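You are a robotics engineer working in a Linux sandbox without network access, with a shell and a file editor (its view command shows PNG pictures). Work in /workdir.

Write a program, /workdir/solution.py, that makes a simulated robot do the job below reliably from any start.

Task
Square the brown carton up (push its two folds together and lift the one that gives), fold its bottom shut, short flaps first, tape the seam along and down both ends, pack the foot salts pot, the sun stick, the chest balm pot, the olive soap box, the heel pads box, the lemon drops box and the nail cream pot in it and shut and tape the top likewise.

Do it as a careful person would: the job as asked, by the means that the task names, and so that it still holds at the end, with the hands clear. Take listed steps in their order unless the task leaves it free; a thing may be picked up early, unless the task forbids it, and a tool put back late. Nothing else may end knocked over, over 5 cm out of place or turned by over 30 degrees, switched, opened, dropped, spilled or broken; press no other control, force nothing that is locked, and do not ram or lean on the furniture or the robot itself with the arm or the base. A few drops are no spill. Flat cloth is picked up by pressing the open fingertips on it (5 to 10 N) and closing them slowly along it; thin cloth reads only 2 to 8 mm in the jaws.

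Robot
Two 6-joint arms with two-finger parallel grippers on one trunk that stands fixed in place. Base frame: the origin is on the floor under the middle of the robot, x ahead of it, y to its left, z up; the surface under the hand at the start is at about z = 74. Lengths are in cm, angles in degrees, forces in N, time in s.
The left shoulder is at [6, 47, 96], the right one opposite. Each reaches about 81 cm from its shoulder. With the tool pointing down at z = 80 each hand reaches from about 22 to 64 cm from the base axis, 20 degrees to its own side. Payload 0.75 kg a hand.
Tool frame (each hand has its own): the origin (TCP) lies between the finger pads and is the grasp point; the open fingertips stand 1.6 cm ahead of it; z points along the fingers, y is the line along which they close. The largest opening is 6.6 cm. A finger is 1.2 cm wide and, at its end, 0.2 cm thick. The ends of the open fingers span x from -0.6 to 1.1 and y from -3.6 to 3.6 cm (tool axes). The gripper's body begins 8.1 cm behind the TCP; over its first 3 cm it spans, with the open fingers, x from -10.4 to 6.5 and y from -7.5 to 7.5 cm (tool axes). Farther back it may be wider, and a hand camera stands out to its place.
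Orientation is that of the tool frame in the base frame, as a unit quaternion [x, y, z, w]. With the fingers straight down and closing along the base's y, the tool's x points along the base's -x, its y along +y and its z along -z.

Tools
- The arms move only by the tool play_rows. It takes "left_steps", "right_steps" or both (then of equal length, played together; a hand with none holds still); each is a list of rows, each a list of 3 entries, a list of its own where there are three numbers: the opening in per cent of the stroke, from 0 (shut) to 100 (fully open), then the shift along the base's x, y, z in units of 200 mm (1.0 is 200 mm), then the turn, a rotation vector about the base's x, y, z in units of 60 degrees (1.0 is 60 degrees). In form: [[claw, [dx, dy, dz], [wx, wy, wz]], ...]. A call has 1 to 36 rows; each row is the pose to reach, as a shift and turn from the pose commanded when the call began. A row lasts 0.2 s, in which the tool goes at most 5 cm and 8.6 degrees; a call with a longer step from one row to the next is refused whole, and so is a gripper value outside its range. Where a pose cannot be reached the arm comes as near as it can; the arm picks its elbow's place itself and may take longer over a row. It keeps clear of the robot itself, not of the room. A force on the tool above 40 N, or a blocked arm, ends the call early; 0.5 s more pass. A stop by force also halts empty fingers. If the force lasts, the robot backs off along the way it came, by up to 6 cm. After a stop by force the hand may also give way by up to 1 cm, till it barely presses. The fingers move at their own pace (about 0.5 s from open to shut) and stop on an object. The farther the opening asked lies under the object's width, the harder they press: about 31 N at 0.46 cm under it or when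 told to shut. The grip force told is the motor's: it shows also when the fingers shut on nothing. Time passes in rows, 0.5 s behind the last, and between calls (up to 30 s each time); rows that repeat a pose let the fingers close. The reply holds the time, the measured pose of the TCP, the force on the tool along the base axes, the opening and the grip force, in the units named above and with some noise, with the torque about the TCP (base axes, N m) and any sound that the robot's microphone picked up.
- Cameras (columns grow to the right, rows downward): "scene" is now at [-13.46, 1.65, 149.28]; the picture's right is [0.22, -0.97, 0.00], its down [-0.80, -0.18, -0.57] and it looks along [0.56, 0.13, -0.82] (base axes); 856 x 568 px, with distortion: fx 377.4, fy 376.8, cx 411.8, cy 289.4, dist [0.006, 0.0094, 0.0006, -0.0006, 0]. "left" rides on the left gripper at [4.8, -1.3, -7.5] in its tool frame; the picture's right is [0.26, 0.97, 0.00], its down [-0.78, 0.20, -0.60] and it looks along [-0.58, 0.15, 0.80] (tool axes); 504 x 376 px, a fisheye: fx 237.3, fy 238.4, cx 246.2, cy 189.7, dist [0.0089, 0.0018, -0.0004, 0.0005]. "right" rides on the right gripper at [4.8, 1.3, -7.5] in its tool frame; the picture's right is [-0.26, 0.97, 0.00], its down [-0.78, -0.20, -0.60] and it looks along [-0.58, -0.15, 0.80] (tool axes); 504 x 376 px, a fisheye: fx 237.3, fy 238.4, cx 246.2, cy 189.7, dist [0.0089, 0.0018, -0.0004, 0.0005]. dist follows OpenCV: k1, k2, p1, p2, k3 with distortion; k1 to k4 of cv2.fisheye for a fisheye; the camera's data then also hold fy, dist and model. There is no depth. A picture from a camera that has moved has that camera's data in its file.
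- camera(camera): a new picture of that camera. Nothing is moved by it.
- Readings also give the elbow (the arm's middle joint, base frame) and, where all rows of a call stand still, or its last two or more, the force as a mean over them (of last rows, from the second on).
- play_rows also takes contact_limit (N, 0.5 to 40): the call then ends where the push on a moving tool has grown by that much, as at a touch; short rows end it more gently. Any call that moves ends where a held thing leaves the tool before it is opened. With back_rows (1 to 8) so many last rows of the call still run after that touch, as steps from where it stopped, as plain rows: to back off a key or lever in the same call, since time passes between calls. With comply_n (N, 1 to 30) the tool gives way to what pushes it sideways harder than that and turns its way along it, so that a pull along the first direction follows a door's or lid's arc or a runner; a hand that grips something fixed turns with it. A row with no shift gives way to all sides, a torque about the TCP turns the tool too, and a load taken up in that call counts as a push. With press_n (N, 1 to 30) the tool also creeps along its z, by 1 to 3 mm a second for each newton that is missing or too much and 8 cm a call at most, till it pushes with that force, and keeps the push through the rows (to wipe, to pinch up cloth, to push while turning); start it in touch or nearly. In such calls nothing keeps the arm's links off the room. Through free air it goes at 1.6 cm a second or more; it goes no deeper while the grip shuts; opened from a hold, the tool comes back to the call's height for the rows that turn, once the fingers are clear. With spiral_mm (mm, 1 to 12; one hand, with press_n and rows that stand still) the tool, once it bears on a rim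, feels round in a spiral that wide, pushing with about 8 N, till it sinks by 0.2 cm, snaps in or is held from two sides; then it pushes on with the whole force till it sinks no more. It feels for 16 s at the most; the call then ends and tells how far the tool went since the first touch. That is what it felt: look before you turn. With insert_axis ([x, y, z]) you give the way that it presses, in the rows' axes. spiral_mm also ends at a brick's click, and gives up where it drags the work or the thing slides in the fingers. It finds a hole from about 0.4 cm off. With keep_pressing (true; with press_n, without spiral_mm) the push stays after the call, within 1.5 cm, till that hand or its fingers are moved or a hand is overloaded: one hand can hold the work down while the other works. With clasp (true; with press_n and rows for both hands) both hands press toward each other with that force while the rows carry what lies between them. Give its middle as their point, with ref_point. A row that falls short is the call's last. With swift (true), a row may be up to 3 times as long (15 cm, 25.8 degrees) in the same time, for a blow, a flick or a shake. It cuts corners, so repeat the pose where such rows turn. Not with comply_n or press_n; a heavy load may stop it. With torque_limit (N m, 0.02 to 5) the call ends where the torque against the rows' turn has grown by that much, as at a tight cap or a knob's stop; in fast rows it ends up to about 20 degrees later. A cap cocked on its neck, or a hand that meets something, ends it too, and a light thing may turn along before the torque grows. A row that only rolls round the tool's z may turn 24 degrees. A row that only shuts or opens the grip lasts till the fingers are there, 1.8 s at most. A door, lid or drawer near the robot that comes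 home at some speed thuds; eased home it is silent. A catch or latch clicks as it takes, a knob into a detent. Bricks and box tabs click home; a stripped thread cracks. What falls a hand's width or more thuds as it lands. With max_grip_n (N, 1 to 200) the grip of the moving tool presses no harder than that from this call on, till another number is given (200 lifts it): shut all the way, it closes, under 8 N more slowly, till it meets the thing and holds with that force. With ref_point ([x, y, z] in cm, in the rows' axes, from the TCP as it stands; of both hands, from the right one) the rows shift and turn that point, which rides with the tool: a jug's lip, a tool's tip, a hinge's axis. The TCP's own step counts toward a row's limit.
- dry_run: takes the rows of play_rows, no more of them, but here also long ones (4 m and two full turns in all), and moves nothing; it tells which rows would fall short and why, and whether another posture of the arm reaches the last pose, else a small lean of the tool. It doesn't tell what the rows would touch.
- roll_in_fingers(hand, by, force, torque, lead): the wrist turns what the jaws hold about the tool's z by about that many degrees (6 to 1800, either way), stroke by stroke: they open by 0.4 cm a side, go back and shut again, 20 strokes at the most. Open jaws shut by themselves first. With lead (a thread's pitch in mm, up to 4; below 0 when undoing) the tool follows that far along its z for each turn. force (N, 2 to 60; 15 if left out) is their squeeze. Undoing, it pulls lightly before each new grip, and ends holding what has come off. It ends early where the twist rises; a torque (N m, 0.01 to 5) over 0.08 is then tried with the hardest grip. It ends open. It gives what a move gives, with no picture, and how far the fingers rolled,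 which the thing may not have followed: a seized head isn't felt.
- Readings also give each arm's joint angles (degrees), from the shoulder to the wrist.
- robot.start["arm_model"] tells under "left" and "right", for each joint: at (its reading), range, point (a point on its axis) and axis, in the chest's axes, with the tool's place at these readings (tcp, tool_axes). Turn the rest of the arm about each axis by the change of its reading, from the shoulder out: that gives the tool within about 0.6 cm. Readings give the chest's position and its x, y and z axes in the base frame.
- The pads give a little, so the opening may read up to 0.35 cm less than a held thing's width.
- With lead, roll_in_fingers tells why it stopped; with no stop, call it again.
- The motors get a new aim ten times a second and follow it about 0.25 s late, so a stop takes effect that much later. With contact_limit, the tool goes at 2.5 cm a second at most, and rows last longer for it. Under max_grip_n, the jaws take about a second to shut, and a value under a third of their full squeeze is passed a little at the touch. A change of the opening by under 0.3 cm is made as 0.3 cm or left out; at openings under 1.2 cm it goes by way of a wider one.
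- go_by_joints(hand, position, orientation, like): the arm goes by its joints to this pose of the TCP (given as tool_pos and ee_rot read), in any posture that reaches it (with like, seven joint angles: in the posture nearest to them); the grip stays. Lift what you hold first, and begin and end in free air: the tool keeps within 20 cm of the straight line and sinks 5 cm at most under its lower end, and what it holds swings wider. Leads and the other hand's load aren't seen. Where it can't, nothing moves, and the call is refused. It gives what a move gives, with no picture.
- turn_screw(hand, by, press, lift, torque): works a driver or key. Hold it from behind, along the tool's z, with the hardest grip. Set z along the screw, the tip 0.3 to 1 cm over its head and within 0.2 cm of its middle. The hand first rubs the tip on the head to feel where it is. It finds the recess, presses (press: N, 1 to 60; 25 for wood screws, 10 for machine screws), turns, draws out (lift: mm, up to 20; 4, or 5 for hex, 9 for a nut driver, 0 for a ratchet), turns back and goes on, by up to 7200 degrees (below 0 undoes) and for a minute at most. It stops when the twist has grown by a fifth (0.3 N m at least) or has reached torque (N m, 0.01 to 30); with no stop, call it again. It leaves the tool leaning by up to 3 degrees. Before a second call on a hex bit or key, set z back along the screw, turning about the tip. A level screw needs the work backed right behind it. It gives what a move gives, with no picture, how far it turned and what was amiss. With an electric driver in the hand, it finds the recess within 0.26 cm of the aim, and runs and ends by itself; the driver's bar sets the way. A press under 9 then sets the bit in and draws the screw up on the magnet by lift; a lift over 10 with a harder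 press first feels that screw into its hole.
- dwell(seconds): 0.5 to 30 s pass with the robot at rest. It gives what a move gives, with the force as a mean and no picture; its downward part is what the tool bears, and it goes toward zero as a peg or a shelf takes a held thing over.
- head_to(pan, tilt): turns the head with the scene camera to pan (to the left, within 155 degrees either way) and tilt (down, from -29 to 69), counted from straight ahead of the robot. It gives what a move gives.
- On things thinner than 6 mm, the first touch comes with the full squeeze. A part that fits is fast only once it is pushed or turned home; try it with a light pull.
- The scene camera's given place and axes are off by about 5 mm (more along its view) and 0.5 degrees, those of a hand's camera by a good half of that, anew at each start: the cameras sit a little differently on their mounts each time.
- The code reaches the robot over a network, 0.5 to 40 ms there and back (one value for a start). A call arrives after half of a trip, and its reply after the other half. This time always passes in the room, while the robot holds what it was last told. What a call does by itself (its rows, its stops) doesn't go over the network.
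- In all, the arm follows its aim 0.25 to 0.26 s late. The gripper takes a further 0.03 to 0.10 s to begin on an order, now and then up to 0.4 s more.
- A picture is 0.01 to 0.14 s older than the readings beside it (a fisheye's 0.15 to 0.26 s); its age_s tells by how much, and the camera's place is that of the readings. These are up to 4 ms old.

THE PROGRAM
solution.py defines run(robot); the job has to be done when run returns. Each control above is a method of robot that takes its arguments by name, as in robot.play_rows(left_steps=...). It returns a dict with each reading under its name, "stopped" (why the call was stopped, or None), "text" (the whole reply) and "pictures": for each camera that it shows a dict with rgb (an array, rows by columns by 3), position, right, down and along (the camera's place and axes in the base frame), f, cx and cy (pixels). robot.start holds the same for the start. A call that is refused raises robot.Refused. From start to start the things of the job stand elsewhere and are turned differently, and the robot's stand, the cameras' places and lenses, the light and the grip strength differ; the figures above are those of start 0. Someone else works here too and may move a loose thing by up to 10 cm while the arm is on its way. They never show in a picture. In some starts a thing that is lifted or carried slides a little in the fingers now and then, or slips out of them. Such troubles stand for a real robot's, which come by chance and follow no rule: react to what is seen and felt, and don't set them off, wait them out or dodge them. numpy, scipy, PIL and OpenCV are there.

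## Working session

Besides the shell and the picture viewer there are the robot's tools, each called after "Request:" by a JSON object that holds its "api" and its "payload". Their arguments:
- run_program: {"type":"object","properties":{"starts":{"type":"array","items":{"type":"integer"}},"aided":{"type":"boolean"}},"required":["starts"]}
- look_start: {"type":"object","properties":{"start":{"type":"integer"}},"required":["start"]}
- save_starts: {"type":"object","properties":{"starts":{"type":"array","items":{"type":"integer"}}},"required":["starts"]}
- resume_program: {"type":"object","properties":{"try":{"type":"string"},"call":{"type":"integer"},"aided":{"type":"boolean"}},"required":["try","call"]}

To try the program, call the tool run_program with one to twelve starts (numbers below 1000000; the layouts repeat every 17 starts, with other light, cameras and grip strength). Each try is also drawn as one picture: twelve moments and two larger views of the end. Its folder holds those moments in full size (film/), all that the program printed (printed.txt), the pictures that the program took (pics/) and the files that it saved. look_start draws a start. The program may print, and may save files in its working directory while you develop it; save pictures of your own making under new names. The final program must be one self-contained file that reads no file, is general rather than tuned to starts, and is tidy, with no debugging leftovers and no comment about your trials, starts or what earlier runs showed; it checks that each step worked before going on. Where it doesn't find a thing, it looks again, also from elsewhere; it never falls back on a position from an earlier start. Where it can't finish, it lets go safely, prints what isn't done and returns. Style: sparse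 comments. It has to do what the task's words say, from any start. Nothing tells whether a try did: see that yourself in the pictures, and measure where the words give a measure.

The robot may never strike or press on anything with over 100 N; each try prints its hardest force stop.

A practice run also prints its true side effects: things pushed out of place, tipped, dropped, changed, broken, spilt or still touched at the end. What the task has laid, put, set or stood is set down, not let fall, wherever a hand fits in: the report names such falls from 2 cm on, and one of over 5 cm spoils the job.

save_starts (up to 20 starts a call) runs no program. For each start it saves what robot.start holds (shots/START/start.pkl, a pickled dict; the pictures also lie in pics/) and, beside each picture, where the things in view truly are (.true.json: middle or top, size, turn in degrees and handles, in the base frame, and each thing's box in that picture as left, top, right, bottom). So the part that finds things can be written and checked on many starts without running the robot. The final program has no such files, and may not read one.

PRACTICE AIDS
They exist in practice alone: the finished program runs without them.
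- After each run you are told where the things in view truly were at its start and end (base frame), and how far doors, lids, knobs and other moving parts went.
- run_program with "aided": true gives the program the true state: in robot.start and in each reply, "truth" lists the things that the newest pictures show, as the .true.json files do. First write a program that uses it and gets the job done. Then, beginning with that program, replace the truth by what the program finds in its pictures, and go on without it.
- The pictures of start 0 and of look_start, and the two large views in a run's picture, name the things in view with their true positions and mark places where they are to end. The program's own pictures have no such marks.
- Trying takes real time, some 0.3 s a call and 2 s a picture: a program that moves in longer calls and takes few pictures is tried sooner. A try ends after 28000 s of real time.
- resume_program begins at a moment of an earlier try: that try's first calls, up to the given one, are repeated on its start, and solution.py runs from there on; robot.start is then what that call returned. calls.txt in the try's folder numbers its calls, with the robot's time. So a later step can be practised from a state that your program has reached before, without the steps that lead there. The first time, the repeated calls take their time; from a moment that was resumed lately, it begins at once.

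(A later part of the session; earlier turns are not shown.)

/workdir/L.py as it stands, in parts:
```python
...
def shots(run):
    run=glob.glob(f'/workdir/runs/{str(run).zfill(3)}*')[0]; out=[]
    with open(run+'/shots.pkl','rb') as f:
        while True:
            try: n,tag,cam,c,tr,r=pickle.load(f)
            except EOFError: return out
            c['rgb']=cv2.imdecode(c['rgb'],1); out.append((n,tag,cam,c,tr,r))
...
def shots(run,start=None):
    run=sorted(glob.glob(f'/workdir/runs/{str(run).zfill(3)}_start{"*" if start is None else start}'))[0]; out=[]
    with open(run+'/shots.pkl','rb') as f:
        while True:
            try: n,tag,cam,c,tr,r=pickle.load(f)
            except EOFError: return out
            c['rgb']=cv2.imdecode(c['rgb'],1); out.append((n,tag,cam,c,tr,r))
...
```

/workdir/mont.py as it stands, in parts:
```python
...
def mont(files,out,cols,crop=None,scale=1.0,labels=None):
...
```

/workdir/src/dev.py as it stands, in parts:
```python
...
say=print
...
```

```bash
cd /workdir && cat sd.py c89.py c90.py; for s in 0 1 2 3 8 11; do echo == $s; grep -E "DROP|^[0-9]+ gun |Once|Stopped|way " runs/151_start$s/log.txt | cut -c1-200 | tail -14; done; sed -n '/def leeway/,/def let_go/p' src/h_goods.py
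```

```text
# first scene picture after each forced drop
from L import *
import sys
run=sys.argv[1]; ims=[]; lab=[]
for d in sorted(glob.glob(f'runs/{run}_start*')):
    st=d.split('start')[1]
    if sys.argv[2:] and st not in sys.argv[2:]: continue
    S=shots(run,st)
    for n in re.findall(r'DROP (\d+)',open(d+'/log.txt').read()):
        s=[s for s in S if s[0]>int(n) and s[2]=='scene'][0]
        ims.append(Image.fromarray(crop(View(s[3]),vec(40,-22,80),30,6)[0])); lab.append(f'{st}:{s[0]}')
mont(ims,'v/a.png',4,labels=lab)
from L import *
from fake import Fake
import sys
from multiprocessing import Pool
def one(f):
    j=unflatten(pickle.load(open(f,'rb'))[1],{}); b=j.body; b.robot=Fake({h:b.arms[h].joints for h in SIDE}); g=j.gun
    if not j.gun_home: return
    t=time.process_time(); s=f'{f[5:]} {fm(g.p,0)} {fm(Rotation.from_matrix(g.R).as_euler("ZYX",True),0)} free={j.free_to_topple()*1} nudge={possible(j.nudging_way)*1} '
    try: w=j.hoisting_way(); s+=f'hoist z{fm(w[1].R[:,2],1)} top{fm(w[6].p,0)}'
    except Failed: s+='NO HOIST'
    return s+f' {time.process_time()-t:.0f}s'
F=[f for d in sorted(glob.glob(f'runs/{sys.argv[1]}_*')) for f in sorted(glob.glob(d+'/ck_g*.pkl'),key=lambda f:int(re.findall(r'\d+',f)[-1]))[1:4]]
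if __name__=='__main__':
    with Pool(2) as p: say(*filter(None,p.map(one,F,1)),sep='\n')
from L import *
from fake import Fake
import sys
for f in sys.argv[1:]:
    j=unflatten(pickle.load(open('runs/'+f+'.pkl','rb'))[1],{}); b=j.body; b.robot=Fake({h:b.arms[h].joints for h in SIDE}); g=j.gun
    parts=list(gun_blocks(g).values())[1:]; T=(*GUN_PARTS,'carton'); B=b.obstacles(*T); rows=[]
    for P in handle_pinches(g,j.floor(g.p)):
        w=pinch_way(P,5.4); q=max(j.right.postures(P,-99),key=room,default=None)
        if q is None: continue
        G=[gap(padded(j.right.balls(q,5.4)),[x]) for x in B]
        r=(gap(hand_balls(P,5.4),parts),min(G),room(q)/6,j.brushing(w),j.leeway(j.right,w,B,0)); rows.append((min(r[:4]),r,P,(['board','table','plat','f','f','w','w']+[n for n in b.things if n not in T])[np.argmin(G)]))
    rows.sort(key=lambda r:-r[0]); say(f,len(rows))
    for _,r,P,n in rows[:3]:
        W=list(hoisting_ways(P,g,j.gun_home)); o=max(((j.brushing(w,filled(w[5:10])),j.leeway(j.right,w,B,0)) for w in W),key=min)
        say('  parts,obst,room,brush,lee',fm(r),n,'z',fm(P.R[:,2]),'way',fm(o))
== 0
59 gun (34.9,-44.3,77.8) (-1,0,0) astray -1.00 true [34.0, -44.4, 77.8] [43.4, -42.7, 77.8] 0.0 0
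248 away l(-0.0,0.2,-0.6)o0.3 r(-0.3,0.0,-0.5)o1.3 a=96 bb=0 rb=-0 C[41.8, 3.5, 75.1] y-92.0 t0
382 gun (34.9,-44.3,77.8) (-1,0,0) astray 0.02 true [34.0, -44.4, 77.8] [43.4, -42.7, 77.8] -1.0 0
DROP 393 (46.1,-25.0,109.7)
Once more: the tape gun slipped.
433 gun (73.1,-51.9,77.4) (137,-22,-92) astray 4.58 true [72.5, -52.5, 77.2] [65.8, -46.0, 78.9] 137.0 90
443 gun (81.7,-44.6,76.9) (115,0,0) astray 6.57 true [80.8, -45.4, 76.9] [75.2, -37.7, 76.9] 116.0 0
Once more: the right arm has no room at the gun handle.
Once more: the right arm has no room at the gun handle.
    way = self.nudging_way()
== 1
221 away l(0.0,-0.0,-0.3)o0.2 r(-0.2,-0.2,-0.5)o1.2 a=96 bb=0 rb=-0 C[37.2, 5.5, 75.1] y-92.0 t0
360 gun (29.3,-43.1,77.8) (-2,0,0) astray 0.10 true [29.5, -42.6, 77.8] [38.9, -41.0, 77.8] -1.0 0
DROP 366 (34.0,-36.8,99.2)
Once more: the tape gun slipped.
406 gun (19.0,-26.9,83.2) (-33,-5,90) astray 3.46 true [17.2, -25.5, 84.6] [24.9, -30.3, 81.7] -32.0 90
Once more: the tape gun is not where it was.
Once more: the tape gun is not to be found.
485 gun (18.0,-26.4,83.0) (-32,3,95) astray 3.48 true [17.1, -25.5, 84.6] [24.9, -30.3, 81.7] -31.0 90
495 gun (18.8,-26.7,83.0) (-31,-4,89) astray 3.48 true [17.1, -25.5, 84.6] [24.9, -30.3, 81.7] -31.0 90
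500 gun (21.2,-28.4,77.8) (-35,0,0) astray 2.54 true [17.1, -25.5, 84.6] [24.9, -30.3, 81.7] -31.0 90
506 gun (19.9,-27.0,84.2) (-36,16,-5) astray 3.08 true [17.5, -25.7, 84.5] [25.3, -30.3, 81.7] -31.0 90
512 gun (20.3,-27.3,77.8) (-31,0,0) astray 2.87 true [17.5, -25.7, 84.5] [25.3, -30.3, 81.7] -31.0 90
519 gun (22.6,-28.2,77.8) (-13,0,0) astray 2.88 true [18.6, -26.2, 84.9] [26.5, -30.0, 81.1] -15.0 152
    way = self.grasp_gun(self.hoisting_way, 3.9)[3:]; print('way', *[fm(p.p) for p in way[:7]], fm(turn_of(way[0].R @ DOWN.T)))
== 2
59 gun (29.8,-47.1,77.8) (-0,0,0) astray -1.00 true [29.5, -47.2, 77.8] [38.9, -45.5, 77.8] 0.0 0
240 away l(0.2,0.2,-0.1)o0.3 r(-0.4,0.3,-0.6)o1.4 a=98 bb=0 rb=-0 C[37.2, 0.8, 75.1] y-95.0 t0
396 gun (29.9,-47.3,77.8) (-1,0,0) astray 0.05 true [29.5, -47.2, 77.8] [38.9, -45.5, 77.8] 0.0 0
DROP 429 (48.3,-27.5,111.4)
Once more: the tape gun slipped.
462 gun (75.2,-47.4,76.7) (135,-21,-85) astray 6.02 true [75.4, -48.1, 77.2] [68.6, -41.7, 78.9] 136.0 90
472 gun (78.9,-44.7,77.2) (124,-19,-47) astray 6.97 true [78.9, -45.3, 77.7] [72.8, -38.2, 79.4] 126.0 62
Once more: the right arm has no room at the gun handle.
Once more: the right arm has no room at the gun handle.
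Once more: the right arm has no room at the gun handle.
== 3
59 gun (34.7,-46.7,77.8) (1,0,0) astray -1.00 true [34.2, -47.0, 77.8] [43.4, -45.0, 77.8] 2.0 0
215 away l(-0.1,0.3,-0.4)o0.2 r(-0.6,0.0,-0.5)o1.4 a=97 bb=0 fb=0 rb=-0 C[40.3, 1.0, 75.1] y-91.0 t0
352 gun (34.5,-46.8,77.8) (1,0,0) astray 0.06 true [34.2, -47.0, 77.8] [43.5, -45.0, 77.8] 2.0 0
DROP 386 (43.1,-32.3,105.9)
Once more: the tape gun slipped.
434 gun (52.7,-14.0,77.8) (-152,0,0) astray 5.11 true [54.1, -16.2, 78.1] [47.3, -22.6, 79.8] -137.0 90
Once more: the right arm has no room at the gun handle.
Once more: the right arm has no room at the gun handle.
Once more: the right arm has no room at the gun handle.
== 8
way (72.4,-29.3,86.8) (66.2,-23.3,96.4) (57.8,-15.1,98.8) (57.8,-15.1,107.8) (53.2,-28.5,107.8) (48.6,-41.9,107.8) (54.6,-41.9,98.4) (-44.2,-23.6,137.0)
Once more: the tape gun slipped.
492 gun (76.3,-30.0,76.9) (153,0,0) astray 5.30 true [75.3, -29.9, 76.5] [66.2, -27.2, 77.2] 153.0 5
498 gun (75.9,-30.4,76.9) (149,0,0) astray 5.28 true [75.3, -29.9, 76.5] [66.2, -27.2, 77.2] 153.0 5
way (72.4,-27.8,86.8) (65.7,-22.4,96.4) (56.6,-15.1,98.8) (56.6,-15.1,107.8) (52.6,-28.5,107.8) (48.6,-41.9,107.8) (54.6,-41.9,98.4) (-44.0,-26.2,142.1)
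Once more: the tape gun slipped.
527 gun (76.7,-25.6,76.9) (136,0,0) astray 6.28 true [76.3, -25.7, 76.9] [68.2, -20.7, 76.9] 137.0 0
539 gun (74.5,-29.0,76.9) (129,0,0) astray 5.77 true [74.0, -29.2, 76.9] [66.8, -23.0, 76.9] 129.0 0
551 gun (73.2,-31.1,76.9) (125,0,0) astray 5.44 true [72.8, -31.2, 76.9] [65.9, -24.6, 76.9] 126.0 0
557 gun (73.1,-31.1,76.9) (125,0,0) astray 5.42 true [72.8, -31.2, 76.9] [65.9, -24.6, 76.9] 126.0 0
way (70.4,-27.5,87.0) (64.2,-19.7,96.7) (55.8,-9.1,99.1) (55.8,-9.1,103.1) (52.2,-25.5,103.1) (48.5,-41.9,103.1) (54.5,-41.9,98.8) (-30.7,-19.9,111.5)
567 gun (35.7,-41.6,77.8) (-0,0,0) astray 0.13 true [34.7, -41.7, 77.8] [44.0, -39.9, 77.8] 0.0 0
614 gun (35.7,-41.7,77.8) (-0,0,0) astray 0.11 true [34.7, -41.7, 77.8] [44.0, -39.9, 77.8] 0.0 0
654 gun (34.6,-42.0,77.8) (-1,0,0) astray 0.12 true [33.6, -42.1, 77.8] [43.0, -40.4, 77.8] 0.0 0
== 11
454 gun (51.6,-17.7,76.6) (-148,-9,173) astray 5.63 true [53.5, -17.9, 77.4] [47.2, -24.8, 79.6] -132.0 90
Once more: the tape gun is not where it was.
504 gun (53.0,-18.0,78.0) (-132,-23,-89) astray 5.40 true [53.5, -17.9, 77.4] [47.2, -24.8, 79.6] -132.0 90
527 gun (49.7,-13.2,76.7) (-147,-4,-173) astray 5.93
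533 gun (50.6,-10.9,75.6) (-145,-3,-176) astray 5.94 true [48.8, -13.7, 77.8] [41.9, -20.2, 77.8] -148.0 0
539 gun (49.3,-14.0,76.4) (-152,-5,177) astray 5.81
544 gun (49.2,-12.3,76.5) (-145,-2,177) astray 5.90 true [48.8, -13.7, 77.8] [41.9, -20.2, 77.8] -148.0 0
549 gun (49.0,-11.4,75.8) (-145,-5,-178) astray 5.88 true [48.8, -13.7, 77.8] [41.9, -20.2, 77.8] -148.0 0
Once more: the hand missed the tape gun.
574 gun (48.3,-15.1,77.0) (-156,-1,-178) astray 5.98 true [50.0, -14.6, 77.8] [42.2, -20.0, 77.8] -156.0 0
580 gun (48.9,-14.7,77.7) (-155,0,-179) astray 5.99 true [50.0, -14.6, 77.8] [42.2, -20.0, 77.8] -156.0 0
585 gun (48.8,-14.7,77.4) (-155,-3,179) astray 5.90 true [50.0, -14.6, 77.8] [42.2, -20.0, 77.8] -156.0 0
way (45.7,-16.6,87.3) (38.3,-21.4,97.1) (28.2,-27.9,99.6) (28.2,-27.9,108.6) (35.3,-35.7,108.6) (42.4,-43.4,108.6) (48.4,-43.4,99.3) (6.0,6.4,23.5)
595 gun (26.5,-42.9,77.8) (1,0,0) astray 0.56 true [27.2, -43.6, 77.0] [36.6, -45.3, 77.6] 1.0 176
    def leeway(self, arm, way, blocks, least=.2):
        """The room that the arm has along a way, in cm; its joints' room counts too."""
        for q in sorted(arm.postures(way[1], 3), key=room, reverse=True):
            if gap(padded(arm.balls(q, way[1].grip)), blocks) < least:
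                break
            (before, a), (after, b) = arm.follow(q, way[:1]), arm.follow(q, way[2:])
            if min(a, b) > 3:
                return min(a / 6, b / 6, gap(padded(np.vstack([arm.balls(p, way[1].grip) for p in before + after])), blocks))
        return -1

    def picks(self, item, arm, swing):
        """The best way to take an item at each pitch and depth, with its worth."""
        blocks, found = self.body.obstacles(item.name), []
        for pitch, worth, holds in item.holds():
            options = []
            for hold in holds:
                pick = held_at(item, hold, swing)
                if pick.R[2, 2] < -.05 and abs(pick.R[2, 1]) < .6:
                    leeway = self.leeway(arm, pick_way(pick), blocks)
                    if leeway > .2:
                        options.append((worth + min(leeway, 1.5) + min(hold.grip - item.width(hold.R), 2.5) / 2 - 2 * abs(pick.R[2, 1])
                                        - np.abs(arm.posture(pick, arm.q) - arm.q).max() / 600, pitch, hold))
            found += sorted(options, key=lambda option: -option[0])[:1]
        return sorted(found, key=lambda option: -option[0])

    def put_at(self, item, hold, R, place, loose=1.8):
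        """The tool's pose that sets an item down there, with the tool turned so."""
        axes = R @ hold.R.T
        centre = vec(*place, self.floor(vec(*place, 0)) + np.abs(axes[2]) @ item.size / 2)
        return Pose(centre + axes @ hold.p, R, min(STROKE, item.width(hold.R) + loose))

    def is_stored(self, item):
        x, y, _ = item.centre
        aside = abs(y - self.board[1]) > 39 or (y - self.board[1] > 33 and abs(x - self.board[0]) > 9.5)
        return item.tilt < 1 and aside and math.hypot(x - 6, abs(y) - 47) < 52

    def free_places(self, item, arm, xs, ys):
        others = [block for name, block in self.body.things.items() if name != item.name]
        places = [rz(self.board[2])[:2, :2] @ (x, y * arm.sign) + self.board[:2] for y in ys for x in xs]
        return [place for place in places if 25 < place[0] < 54 and gap(vec((*place, 77, 5)), others) > 0]

    def packing_hold(self, item):
        """The right hand's best hold on a standing item that lets it go into the carton, if there is one."""
        blocks, best, most = self.body.obstacles(item.name), None, .5
        for hold in packing_holds(item) if item.tilt < 1 else ():
            leeway = self.leeway(self.right, pick_way(held_at(item, hold)), blocks, most)
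            if most < min(leeway, 2):
                best, most = hold, min(leeway, 2)
        return best

    def plan_move(self, item, stands, swing):
        """Stands the item at one of an arm's stands, handy for packing if it can; else puts it by to take it anew."""
        moves, blocks = [], self.body.obstacles(item.name)
        for arm in (self.left, self.right):
            if item.centre[1] * arm.sign < -14:
                continue
            spare = self.free_places(item, arm, (6, 9, 3, 12, 0, -8, -11), (26, 29, 32, 23, 36, 40, 52))
            ends = [(0, 0, stands(arm)), (180, .3, stands(arm)), (90, 5, spare), (-90, 5, spare)]
            ends += [(0, 2.5, spare), (180, 2.8, spare)] * (item.tilt > 1)
            for (worth, pitch, hold), (quarter, cost, places) in itertools.product(self.picks(item, arm, swing), ends):
                lean, worth = wrap(pitch - quarter), worth - cost - .5 * (arm is self.right)
                for place, heading in itertools.product(places, (0, 180, 90, -90, 45, -45, 135, -135)):
                    if abs(lean) > 75 or any(move.worth >= worth for move in moves):
                        break
                    put = self.put_at(item, hold, rz(heading) @ ry(lean) @ DOWN, place)
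                    if self.leeway(arm, [shifted(put, 7 * Z), put], blocks, .5) > .5:
                        handy = quarter % 180 or place[1] > 20 or self.packing_hold(item.held(put, hold))
                        moves.append(Move(worth - 1.5 * (not handy), arm, hold, put, 7, swing))
        return max(moves, key=lambda move: move.worth, default=None)

    def carrying(self, arm):
        return len(arm.holds) > 0 and arm.opening > arm.span - .7

    def take(self, item, move):
        body, arm, hold = self.body, move.arm, move.hold
        planned = held_at(item, hold, move.swing)
        body.travel(arm, pick_way(planned)[0], pick_way(planned)[1:])
        body.settle(arm)
        if not item.track(self.look(arm)):
            raise Failed(f'the {item.name} is not where it was')
        above, pick, lifted = pick_way(held_at(item, hold, move.swing))
        if not body.move(arm, [between(above, pick, .4), pick], speed=1, options=GENTLE):
            raise Failed(f'the hand met something at the {item.name}')
        if math.dist(arm.pose.p, pick.p) < 1.5:
            body.settle(arm, within=.3)
        body.grip(arm, 0)
        if abs(arm.opening - item.width(hold.R)) > .8:
            raise Failed(f'the hand missed the {item.name}')
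        del body.things[item.name]
        arm.span, arm.holds = arm.opening, carried(item.balls(), Pose(-hold.p @ hold.R, hold.R.T))
        body.move(arm, lifted._replace(grip=0), speed=2)

    def bring(self, item, move):
        """Carries the item to above its place; returns the hand's view there and the hold that it shows."""
        body, arm = self.body, move.arm
        for again in (True, True, False):
            try:
                if self.carrying(arm):
                    body.travel(arm, shifted(move.put, move.rise * Z)._replace(grip=0), [move.put])
                break
            except Failed:
                if not again:
                    raise
        if not self.carrying(arm):
            raise Failed(f'the {item.name} slipped')
        view = self.look(arm)
        hold = item.hold_seen(view, arm.pose, move.hold)  #D holdlog(self, item, arm, move.hold, hold)
        return view, hold

    def set_down(self, item, move, hold, put):
        """Lowers the item to its place and opens the fingers; they stay just above it."""
        body, arm = self.body, move.arm
        lowered = body.move(arm, shifted(put, 1.6 * Z)._replace(grip=0), speed=1)
        if not (lowered and math.dist(arm.pose.p, arm.aim.p) < 1.5 and self.carrying(arm)):
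            body.move(arm, shifted(put, move.rise * Z)._replace(grip=0), speed=2)
            raise Failed(f'the {item.name} met something on its way down')
        body.settle(arm, within=.3)
        body.move(arm, shifted(put, -.15 * Z)._replace(grip=0), speed=.5, hold=1)
        body.grip(arm, put.grip)
        arm.empty()
        vars(item).update(vars(item.held(put, hold)))
        self.note(item)
        body.move(arm, [shifted(put, 2 * Z), shifted(put, 7 * Z)], speed=2)

    @contextlib.contextmanager
    def holding(self, item, move):
        """Takes an item. After a mishap the hand puts it back if it can, and the goods are looked over."""
        self.park(self.body.other(move.arm))
        try:
            self.take(item, move)
            yield
        except Failed:
            with contextlib.suppress(Failed):
                if self.carrying(move.arm):
                    _, pick, lifted = pick_way(held_at(item, move.hold, move.swing)._replace(grip=0))
                    self.body.travel(move.arm, lifted, [pick])
                    self.body.move(move.arm, shifted(pick, .3 * Z), speed=1)
            item.lose(move.arm.tip if len(move.arm.holds) else item.centre)
            self.let_go(move.arm)
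            self.take_stock()
            raise

    def shift(self, item, stands):
        move = next(filter(None, (self.plan_move(item, stands, swing) for swing in (0, 10, -10, 18, -18))), None)
        if move is None:
            item.lose(item.centre)
            raise Failed(f'no hand can take the {item.name}')
        with self.holding(item, move):
            hold, planned = self.bring(item, move)[1], item.held(move.put, move.hold)
            R = planned.axes @ hold.R
            way = [move.arm.aim, self.put_at(item, hold, R, planned.centre[:2])]
            if self.leeway(move.arm, way, self.body.obstacles(), 0) <= 0:
                R = move.put.R
            self.set_down(item, move, hold, self.put_at(item, hold, R, planned.centre[:2]))

    def let_go(self, arm):
```

```bash
cd /workdir && python sd.py 151 0 1 2 3 8 11
```

```text
(no output)
```

View /workdir/v/a.png

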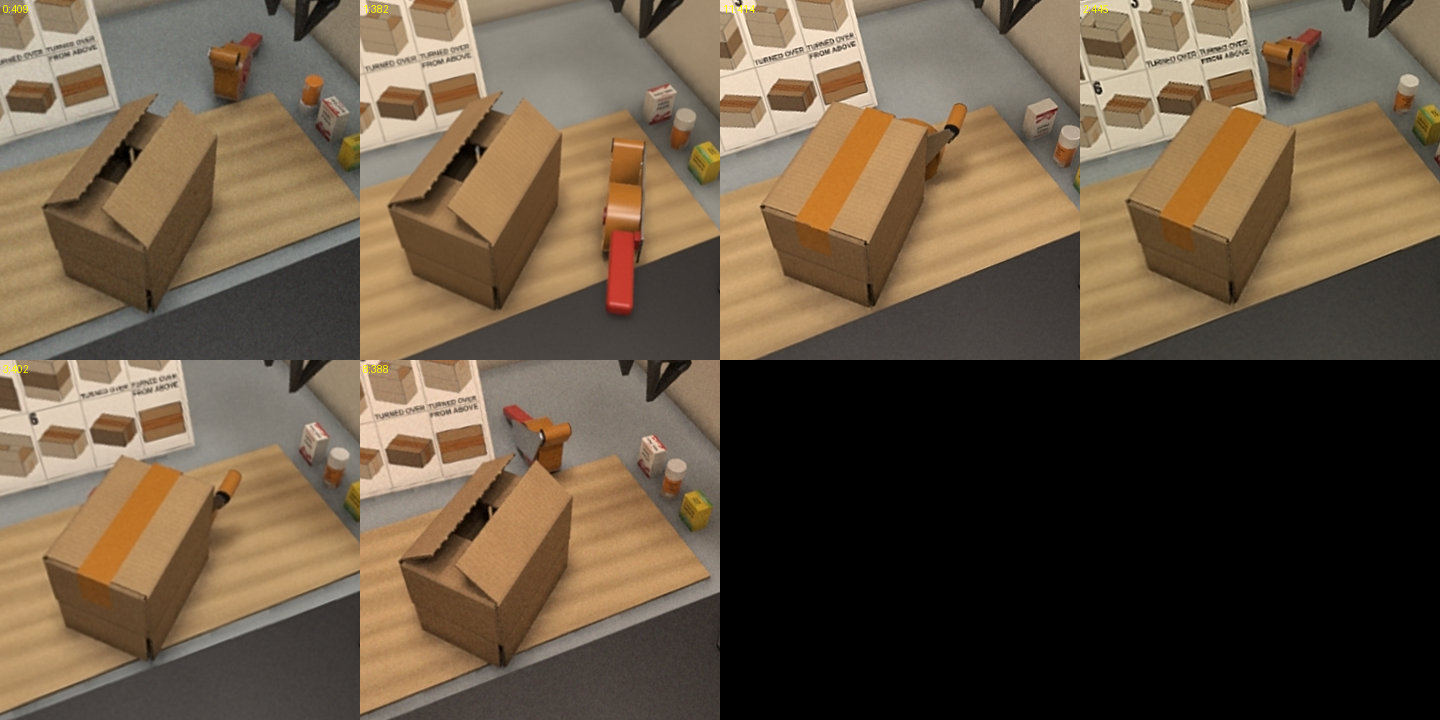

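```bash
cd /workdir && cat L.py | head -80; cat c83.py; cat sg.py; sed -n '1,140p' src/f_items.py
```

```text
import glob
import re
exec(re.sub(r'(?m)^( *)#D ',r'\1',''.join(open(f).read() for f in sorted(glob.glob('/workdir/src/[a-y]_*.py')))).replace('  #D ','; '))
CALL0=0
exec(open('/workdir/src/dev.py').read())
print=say
from PIL import Image
from mont import mont
def shots(run):
    run=glob.glob(f'/workdir/runs/{str(run).zfill(3)}*')[0]; out=[]
    with open(run+'/shots.pkl','rb') as f:
        while True:
            try: n,tag,cam,c,tr,r=pickle.load(f)
            except EOFError: return out
            c['rgb']=cv2.imdecode(c['rgb'],1); out.append((n,tag,cam,c,tr,r))
import tools
def view(S,target=(36,-9,92),f=700,w=504,h=376,cols=3):
    mont([tools.upright(s[3],list(target),f=f,w=w,h=h) if s[2]=='scene' else Image.fromarray(s[3]['rgb']).resize((w,h)) for s in S],'/workdir/v/a.png',cols,labels=[f'{s[0]} {s[1]}' for s in S])
HAND=np.array([(0,3.6,1.6),(0,-3.6,1.6)]+[(x,y,z) for x in (-2.5,2.5) for y in (-7.5,7.5) for z in (-8.1,-11)]+[(6.5,y,z) for y in (-2,2) for z in (-7.5,-11)]+[(-10.4,y,z) for y in (-3,3) for z in (-9,-15)]+[(x,y,-20) for x in (-4,4) for y in (-4,4)])
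def clear(P):
    W=P.p+HAND@P.R.T; plat=np.maximum(W[:,0]-18.5,W[:,2]-83.3).min()
    return min(plat,(W[2:,2]-74.9).min())
def track(side,way,q=None,first=None):
    Q=[]
    for P in way:
        S=postures(side,P.p,P.R)
        if not S: return None
        q=(S[first or 0] if q is None else min(S,key=lambda s:np.abs(s-q).max())); Q.append(q)
    return np.array(Q)
def marg(side,way):
    best=-99
    for f in (0,1):
        Q=track(side,way,first=f)
        if Q is not None: best=max(best,min(min(room(q) for q in Q),60-np.abs(np.diff(Q,axis=0)).max() if len(Q)>1 else 99))
    return best
def yawn(y): return vec(-sin(y),cos(y),0)

def shots(run,start=None):
    run=sorted(glob.glob(f'/workdir/runs/{str(run).zfill(3)}_start{"*" if start is None else start}'))[0]; out=[]
    with open(run+'/shots.pkl','rb') as f:
        while True:
            try: n,tag,cam,c,tr,r=pickle.load(f)
            except EOFError: return out
            c['rgb']=cv2.imdecode(c['rgb'],1); out.append((n,tag,cam,c,tr,r))
def ortho(v,x0,x1,y0,y1,z,ppc=10,F=None):
    xs=x1-np.arange(int((x1-x0)*ppc))/ppc; ys=y1-np.arange(int((y1-y0)*ppc))/ppc
    A,B=np.meshgrid(xs,ys,indexing='ij'); P=np.stack([A,B,np.full(A.shape,z)],-1)
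    if F is not None: P=F[0]+P@F[1].T
    uv=v.project(P).astype(np.float32)
    return cv2.remap(v.rgb,uv[...,0],uv[...,1],cv2.INTER_CUBIC)
def draw(d,s=None,scale=1):
    im=cv2.resize(d.view.rgb,None,fx=scale,fy=scale,interpolation=cv2.INTER_CUBIC)
    for i,m in enumerate(d.pixels[:,1]):
        if not d.shown[i] or np.abs(m).max()>3000: continue
        m=(m+.5)*scale-.5; cv2.circle(im,tuple(int(x*4) for x in m),5,(0,255,0) if s is None or s[i]>.25 else (255,0,255),-1,cv2.LINE_AA,2)
    return Image.fromarray(im)
def ck(run,start,name='ready'):
    return unflatten(pickle.load(open(f'/workdir/runs/{run:03d}_start{start}/ck_{name}.pkl','rb'))[1],{})
def trueview(j,s):
    v=View(s[3]); cam=s[2]
    v.p,v.R=v.nudged(j.body.head) if cam=='scene' else j.body.arms[cam].eye(v,np.delete(vec(*s[5][cam+'_joint angles']),2)); return v
import json
def truth(st):
    T={}
    for f in sorted(glob.glob(f'/workdir/shots/{st%17}/pics/*.true.json')):
        for t in json.load(open(f))['things']: T[t['name']]=t
    return T
def calibrated(st):
    from fake import Fake
    j=Job(Fake()); b=j.body; j.board,j.flat,b.head,A=pickle.load(open(f'/workdir/runs/063_start{st}/cal.pkl','rb'))
    for h,(o,m) in A.items(): b.arms[h].offset,b.arms[h].mount=o,m
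    return j
def crop(v,c,half=24,ppc=12):
    a=unit(c-v.p); r=unit(np.cross(a,Z)); d=np.cross(a,r); n=int(2*half*ppc); t=(np.arange(n)-n/2)/ppc
    P=c+t[None,:,None]*r+t[:,None,None]*d; uv=v.project(P).astype(np.float32)
    im=cv2.remap(v.rgb,uv[...,0],uv[...,1],cv2.INTER_CUBIC)
    def to(px):
        R=v.rays(px.reshape(-1,2)); W=v.p+R*(((c-v.p)@a)/(R@a))[:,None]-c
        return np.column_stack([W@r,W@d])*ppc+n/2
    return im,to
from U import *
import sys,io,contextlib
from multiprocessing import Pool
def one(st):
    out=[]
    with contextlib.redirect_stdout(io.StringIO()): j,V=load(141,st)
    N=sorted(V.F); sets=[(N[0],)]
    for n in N:
        if V.F[n][0]=='right' and V.F.get(n-1,[0])[0]=='scene' and n>300:
            v=V.plain(n)
            if v.p[2]<100 and math.dist(v.p[:2],j.gun_home.p[:2])<14: sets.append((n-1,n))
    for ns in sets:
        s=io.StringIO()
        with contextlib.redirect_stdout(s): t=time.time(); g=find_gun([V.plain(n) for n in ns],j.gun_home if len(ns)>1 else None)[0]
        o=[l.split() for l in s.getvalue().splitlines() if 'outline' in l]
        out.append(f"{ns[0]}:{astray(g,j.gun_home):.2f}{'L' if g.R[2,2]<1 else ''} {float(o[0][2]):.0f}/{float(o[1][2]):.0f}" if g and o else f'{ns} {g}')
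    return f'{st} '+'  '.join(out)+f' {time.time()-t:.1f}s'
with Pool(4) as p: say(*p.map(one,[44,46,*range(49,59)]),sep='\n')
from L import *
import sys
S=shots(sys.argv[1],sys.argv[2]); N=list(map(int,sys.argv[3:])); say([(s[0],s[2][0]) for s in S])
S=[s for s in S if s[0] in N] if N else S[:6]
ims=[Image.fromarray(crop(View(s[3]),vec(32,-22,80),24,9)[0]) if s[2]=='scene' else Image.fromarray(s[3]['rgb']).resize((432,324)) for s in S]
mont(ims,'v/a.png',3,labels=[str(s[0]) for s in S])


# ---------------------------------------------------------------- finding the goods

HUES = {'blue': [(-.65, -.75), (-.9, -.95), (-1.15, -1.1)], 'purple': [(-.03, -.7), (.1, -.9), (.28, -1.2)],
        'pink': [(.38, -.4), (.6, -.55), (.42, -.66)], 'green': [(-.36, .33), (-.55, .3)],
        'yellow': [(.05, .75), (-.05, 1.05), (.15, 1.1)], 'orange': [(.65, .65), (.5, .5), (.7, .85)],
        'red': [(.65, -.15), (1, -.05), (1.4, .1)], 'white': [(-.2, -.3)],
        'grey': [(-.39, -.45)], 'wood': [(0, 0), (.1, .03), (-.1, -.08), (.25, .18)]}
GAUDY = {'blue', 'purple', 'pink', 'green', 'yellow'}


def hue_maps(view, wood):
    """How far each pixel has each hue; wood is the board's own tone for this camera."""
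    tone = view.tone - wood
    like = {name: np.max([np.exp(-((tone[..., 1] - a) ** 2 + (tone[..., 2] - b) ** 2) / .035) for a, b in hues], 0)
            for name, hues in HUES.items()}
    bright = np.clip((tone[..., 0] - .25) / .15, 0, 1)
    like['white'], like['grey'] = like['white'] + like['grey'] * bright, like['grey'] * (1 - bright)
    shaded = np.clip(-tone[..., 0] / .15, 0, 1) * np.clip((-.05 - tone[..., 1] - tone[..., 2]) / .08, 0, 1)
    like['white'], like['wood'] = like['white'] + .6 * like['wood'] * shaded, like['wood'] * (1 - .6 * shaded)
    total = sum(like.values()) + 1e-3
    return {name: (share / total).astype(np.float32) for name, share in like.items()}


def wood_tone(views, board):
    spots = np.array([(x, y, BOARD) for x in range(-12, 17, 2) for y in range(-44, 45, 2) if abs(y) > 19])
    spots = spots @ rz(board[2]).T + (*board[:2], 0)
    return np.median(np.vstack([sample(view.tone, view.project(spots))[sample(view.clear, view.project(spots)) > 0]
                                for view in views]), 0)


def sample(image, pixels, outside=0):
    flat = pixels.reshape(-1, 2).astype(np.float32)
    grid = np.resize(flat, (len(flat) // 1000 + 1, 1000, 2))
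    values = cv2.remap(image, grid, None, cv2.INTER_LINEAR, borderValue=(outside,) * 3)
    return values.reshape(-1, *image.shape[2:])[:len(flat)].reshape(*pixels.shape[:-1], *image.shape[2:])


def scattered(best, spread, rng):
    """The best rows so far, and a new crowd round them that favours the first ones."""
    return np.vstack([best, best[(len(best) * rng.random(150) ** 1.5).astype(int)] + rng.normal(0, spread, (150, 6))])


class Item:
    """A pot or a box. It is painted in bands, each (up to this share of its height, its hues)."""

    def __init__(self, name, size, mark, *bands):
        self.name, self.mark, self.round = name, mark, len(size) == 2
        self.size = vec(size[0], *size[-2:])
        self.centre = self.axes = self.lost_at = None
        self.views, self.known = [], False
        angles = np.arange(12) * 30
        ring = np.column_stack([cos(angles), sin(angles)]) if self.round else vec((1, 1), (-1, 1), (-1, -1), (1, -1))
        n = len(ring)
        self.corners = np.vstack([np.column_stack([ring, np.full(n, z)]) for z in (-1, 1)]) * self.size / 2
        one, following = np.eye(2 * n), np.roll(np.arange(n), -1)
        low, high = one[:n], one[n:]
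        across = (.5,) if self.round else (.12, .5, .88)
        ups = (.08, .25, .42, .58, .75, .92) if self.round else (.08, .3, .5, .7, .92)
        spots = [((1 - u) * ((1 - t) * low[i] + t * low[k]) + u * ((1 - t) * high[i] + t * high[k]), i, u)
                 for i, k in enumerate(following) for t in across for u in ups]
        spots += [(r * cap[i] + (1 - r) * cap.mean(0), n + u, u) for u, cap in enumerate((low, high))
                  for i in range(0, n, n // 4) for r in (.3, .8)]
        self.spots, self.spot_face, heights = map(np.array, zip(*spots))
        self.spot_band = np.searchsorted([band[0] for band in bands], heights)
        self.hues = [band[1:] for band in bands]
        self.rims = np.array([(i, k, i, n) for i, k in enumerate(following)]
                             + [(n + i, n + k, i, n + 1) for i, k in enumerate(following)]
                             + [(k, n + k, i, k) for i, k in enumerate(following)])
        sides = np.cross(self.corners[following] - self.corners[:n], Z) * self.size[2]
        cap = self.size[0] * self.size[1] * (.75 if self.round else 1)
        self.faces = np.vstack([sides, -cap * Z, cap * Z])
        self.face_middles = np.vstack([(self.corners[:n] + self.corners[n + following]) / 2, np.outer((-.5, .5), self.size * Z)])

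    @property
    def tilt(self):
        return math.degrees(math.acos(min(1, abs(self.axes[2, 2]))))

    def lose(self, near):
        self.views, self.known, self.lost_at = [], False, vec(*near[:2], 77)

    def block(self):
        return Block(self.centre, self.axes, self.size / 2 * ((.9, .9, 1) if self.round else 1))

    def held(self, tool, hold):
        """The item as it would be with the tool at that pose."""
        moved = copy.copy(self)
        moved.axes = tool.R @ hold.R.T
        moved.centre, moved.views = tool.p - moved.axes @ hold.p, []
        return moved

    def likeness(self, view, centres, axes, outline=True):
        """How well each of these poses explains a view: about 1 for the colour, and as much for the outline."""
        pixels = view.project(centres[:, None] + self.corners @ axes.transpose(0, 2, 1))
        eye = np.einsum('hi,hij->hj', view.p - centres, axes)
        distance = np.linalg.norm(eye, axis=1)
        facing = ((eye[:, None] - self.face_middles) * self.faces).sum(2) / distance[:, None]
        area = facing.clip(0)[:, self.spot_face] / np.bincount(self.spot_face)[self.spot_face]
        at, painted = self.spots @ pixels, np.zeros(area.shape)
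        for i, hues in enumerate(self.hues):
            painted[:, self.spot_band == i] = sample(view.hue(hues), at[:, self.spot_band == i], UNSEEN)
        nearness = distance.mean() / distance
        score = ((2 * painted - .9) * area).sum(1) * nearness ** 2 / (self.size[0] * self.size[2])
        if not outline:
            return score
        a, b = pixels[:, self.rims[:, 0]], pixels[:, self.rims[:, 1]]
        length = np.linalg.norm(b - a, axis=2) + 1e-6
        nx, ny = np.moveaxis((b - a)[..., ::-1] * (1, -1) / length[..., None], -1, 0)[..., None]
        length = length * (facing[:, self.rims[:, 2]] * facing[:, self.rims[:, 3]] < 0)
        along = a[:, :, None] + (b - a)[:, :, None] * vec(.12, .38, .62, .88)[:, None]
        xx, xy, yy = np.moveaxis(sample(view.slopes, along), -1, 0)
        edge = np.sqrt((xx * nx * nx + 2 * xy * nx * ny + yy * ny * ny).clip(0))
        usual = 2 * (self.size[0] + self.size[2]) * view.focal[0] / distance.mean()
        return score + ((2 * edge / (edge + .07) - .5).mean(2) * length).sum(1) / usual

    def shows_in(self, view):
        return self.likeness(view, self.centre[None], self.axes[None])[0] > .5

    def shows_near(self, view):
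        return copy.copy(self).adjust([view], vec(.3, .3, 0, 0, 0, 0), Pose(self.centre, np.eye(3))) > .5

    def in_sight(self, view):
        """The share of it that neither a hand nor the tape gun hides."""
        return sample(view.clear, view.project(self.centre + self.spots @ self.corners @ self.axes.T)).mean()

    def posed(self, x, floor):
        """Poses from rows of (x, y, spin, two tilts, lift), and how far either end is off the floor."""
        tilts = Rotation.from_rotvec(np.radians(x[:, 3:6] * (1, 1, 0)))
        axes = (tilts * Rotation.from_euler('z', x[:, 2:3], True)).as_matrix()
        corners = self.corners @ axes.transpose(0, 2, 1) + x[:, None, :3] * (1, 1, 0)
        ends = (floor(corners) - corners[..., 2]).reshape(len(x), 2, -1).max(2)
        return np.column_stack([x[:, :2], ends.max(1) + x[:, 5]]), axes, np.ptp(ends, axis=1)

    def best_pose(self, views, floor, crowd, spread, rounds):
        rng = np.random.default_rng(0)
        for i in range(rounds):
            centres, axes, unborne = self.posed(crowd, floor)
            score = sum(self.likeness(view, centres, axes) for view in views) / len(views) - .2 * crowd[:, 5] ** 2
            if spread[3]:
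```

```bash
cd /workdir && sed -n '/def gunseen/,/^def /p' src/dev.py; cat > c91.py <<'E'
from L import *
S=shots(151,11)
for s in S:
    if s[0]>440 and s[4]:
        for t in s[4]:
            if 'gun' in t['name']: say(s[0],s[2],t); break
        else: continue
        break
ims=[];lab=[]
for run,st,ns in ((151,11,(454,504,544,585)),(151,1,(406,495,512)),(151,0,(433,443)),(151,3,(434,)),(151,2,(472,)),(151,8,(557,))):
    S=shots(run,st)
    for n in ns:
        s=[s for s in S if s[0]<=n][-1]; ims.append(Image.fromarray(s[3]['rgb'])); lab.append(f'{st}:{s[0]}')
mont(ims,'v/a.png',4,labels=lab)
E
python c91.py
```

```text
def gunseen(j):
    t=j.body.robot.T.get('red tape gun'); g=j.gun
    print(j.body.robot.n,'gun',fm(g.p),fm(Rotation.from_matrix(g.R).as_euler('ZYX',True),0),f'astray {j.gun_astray():.2f}',*(['true',t['handles'][0],t['centre'],t['yaw'],t['tilt']] if t else []))
gunseen=safe(gunseen)
def upgrade(j):
446 right {'name': 'red tape gun', 'centre': [47.2, -24.8, 79.6], 'size': [30.7, 12.5, 5.8], 'yaw': -132.0, 'tilt': 90, 'foot_top_z': [67.7, 91.5], 'handles': [[53.5, -17.9, 77.4]]}
```

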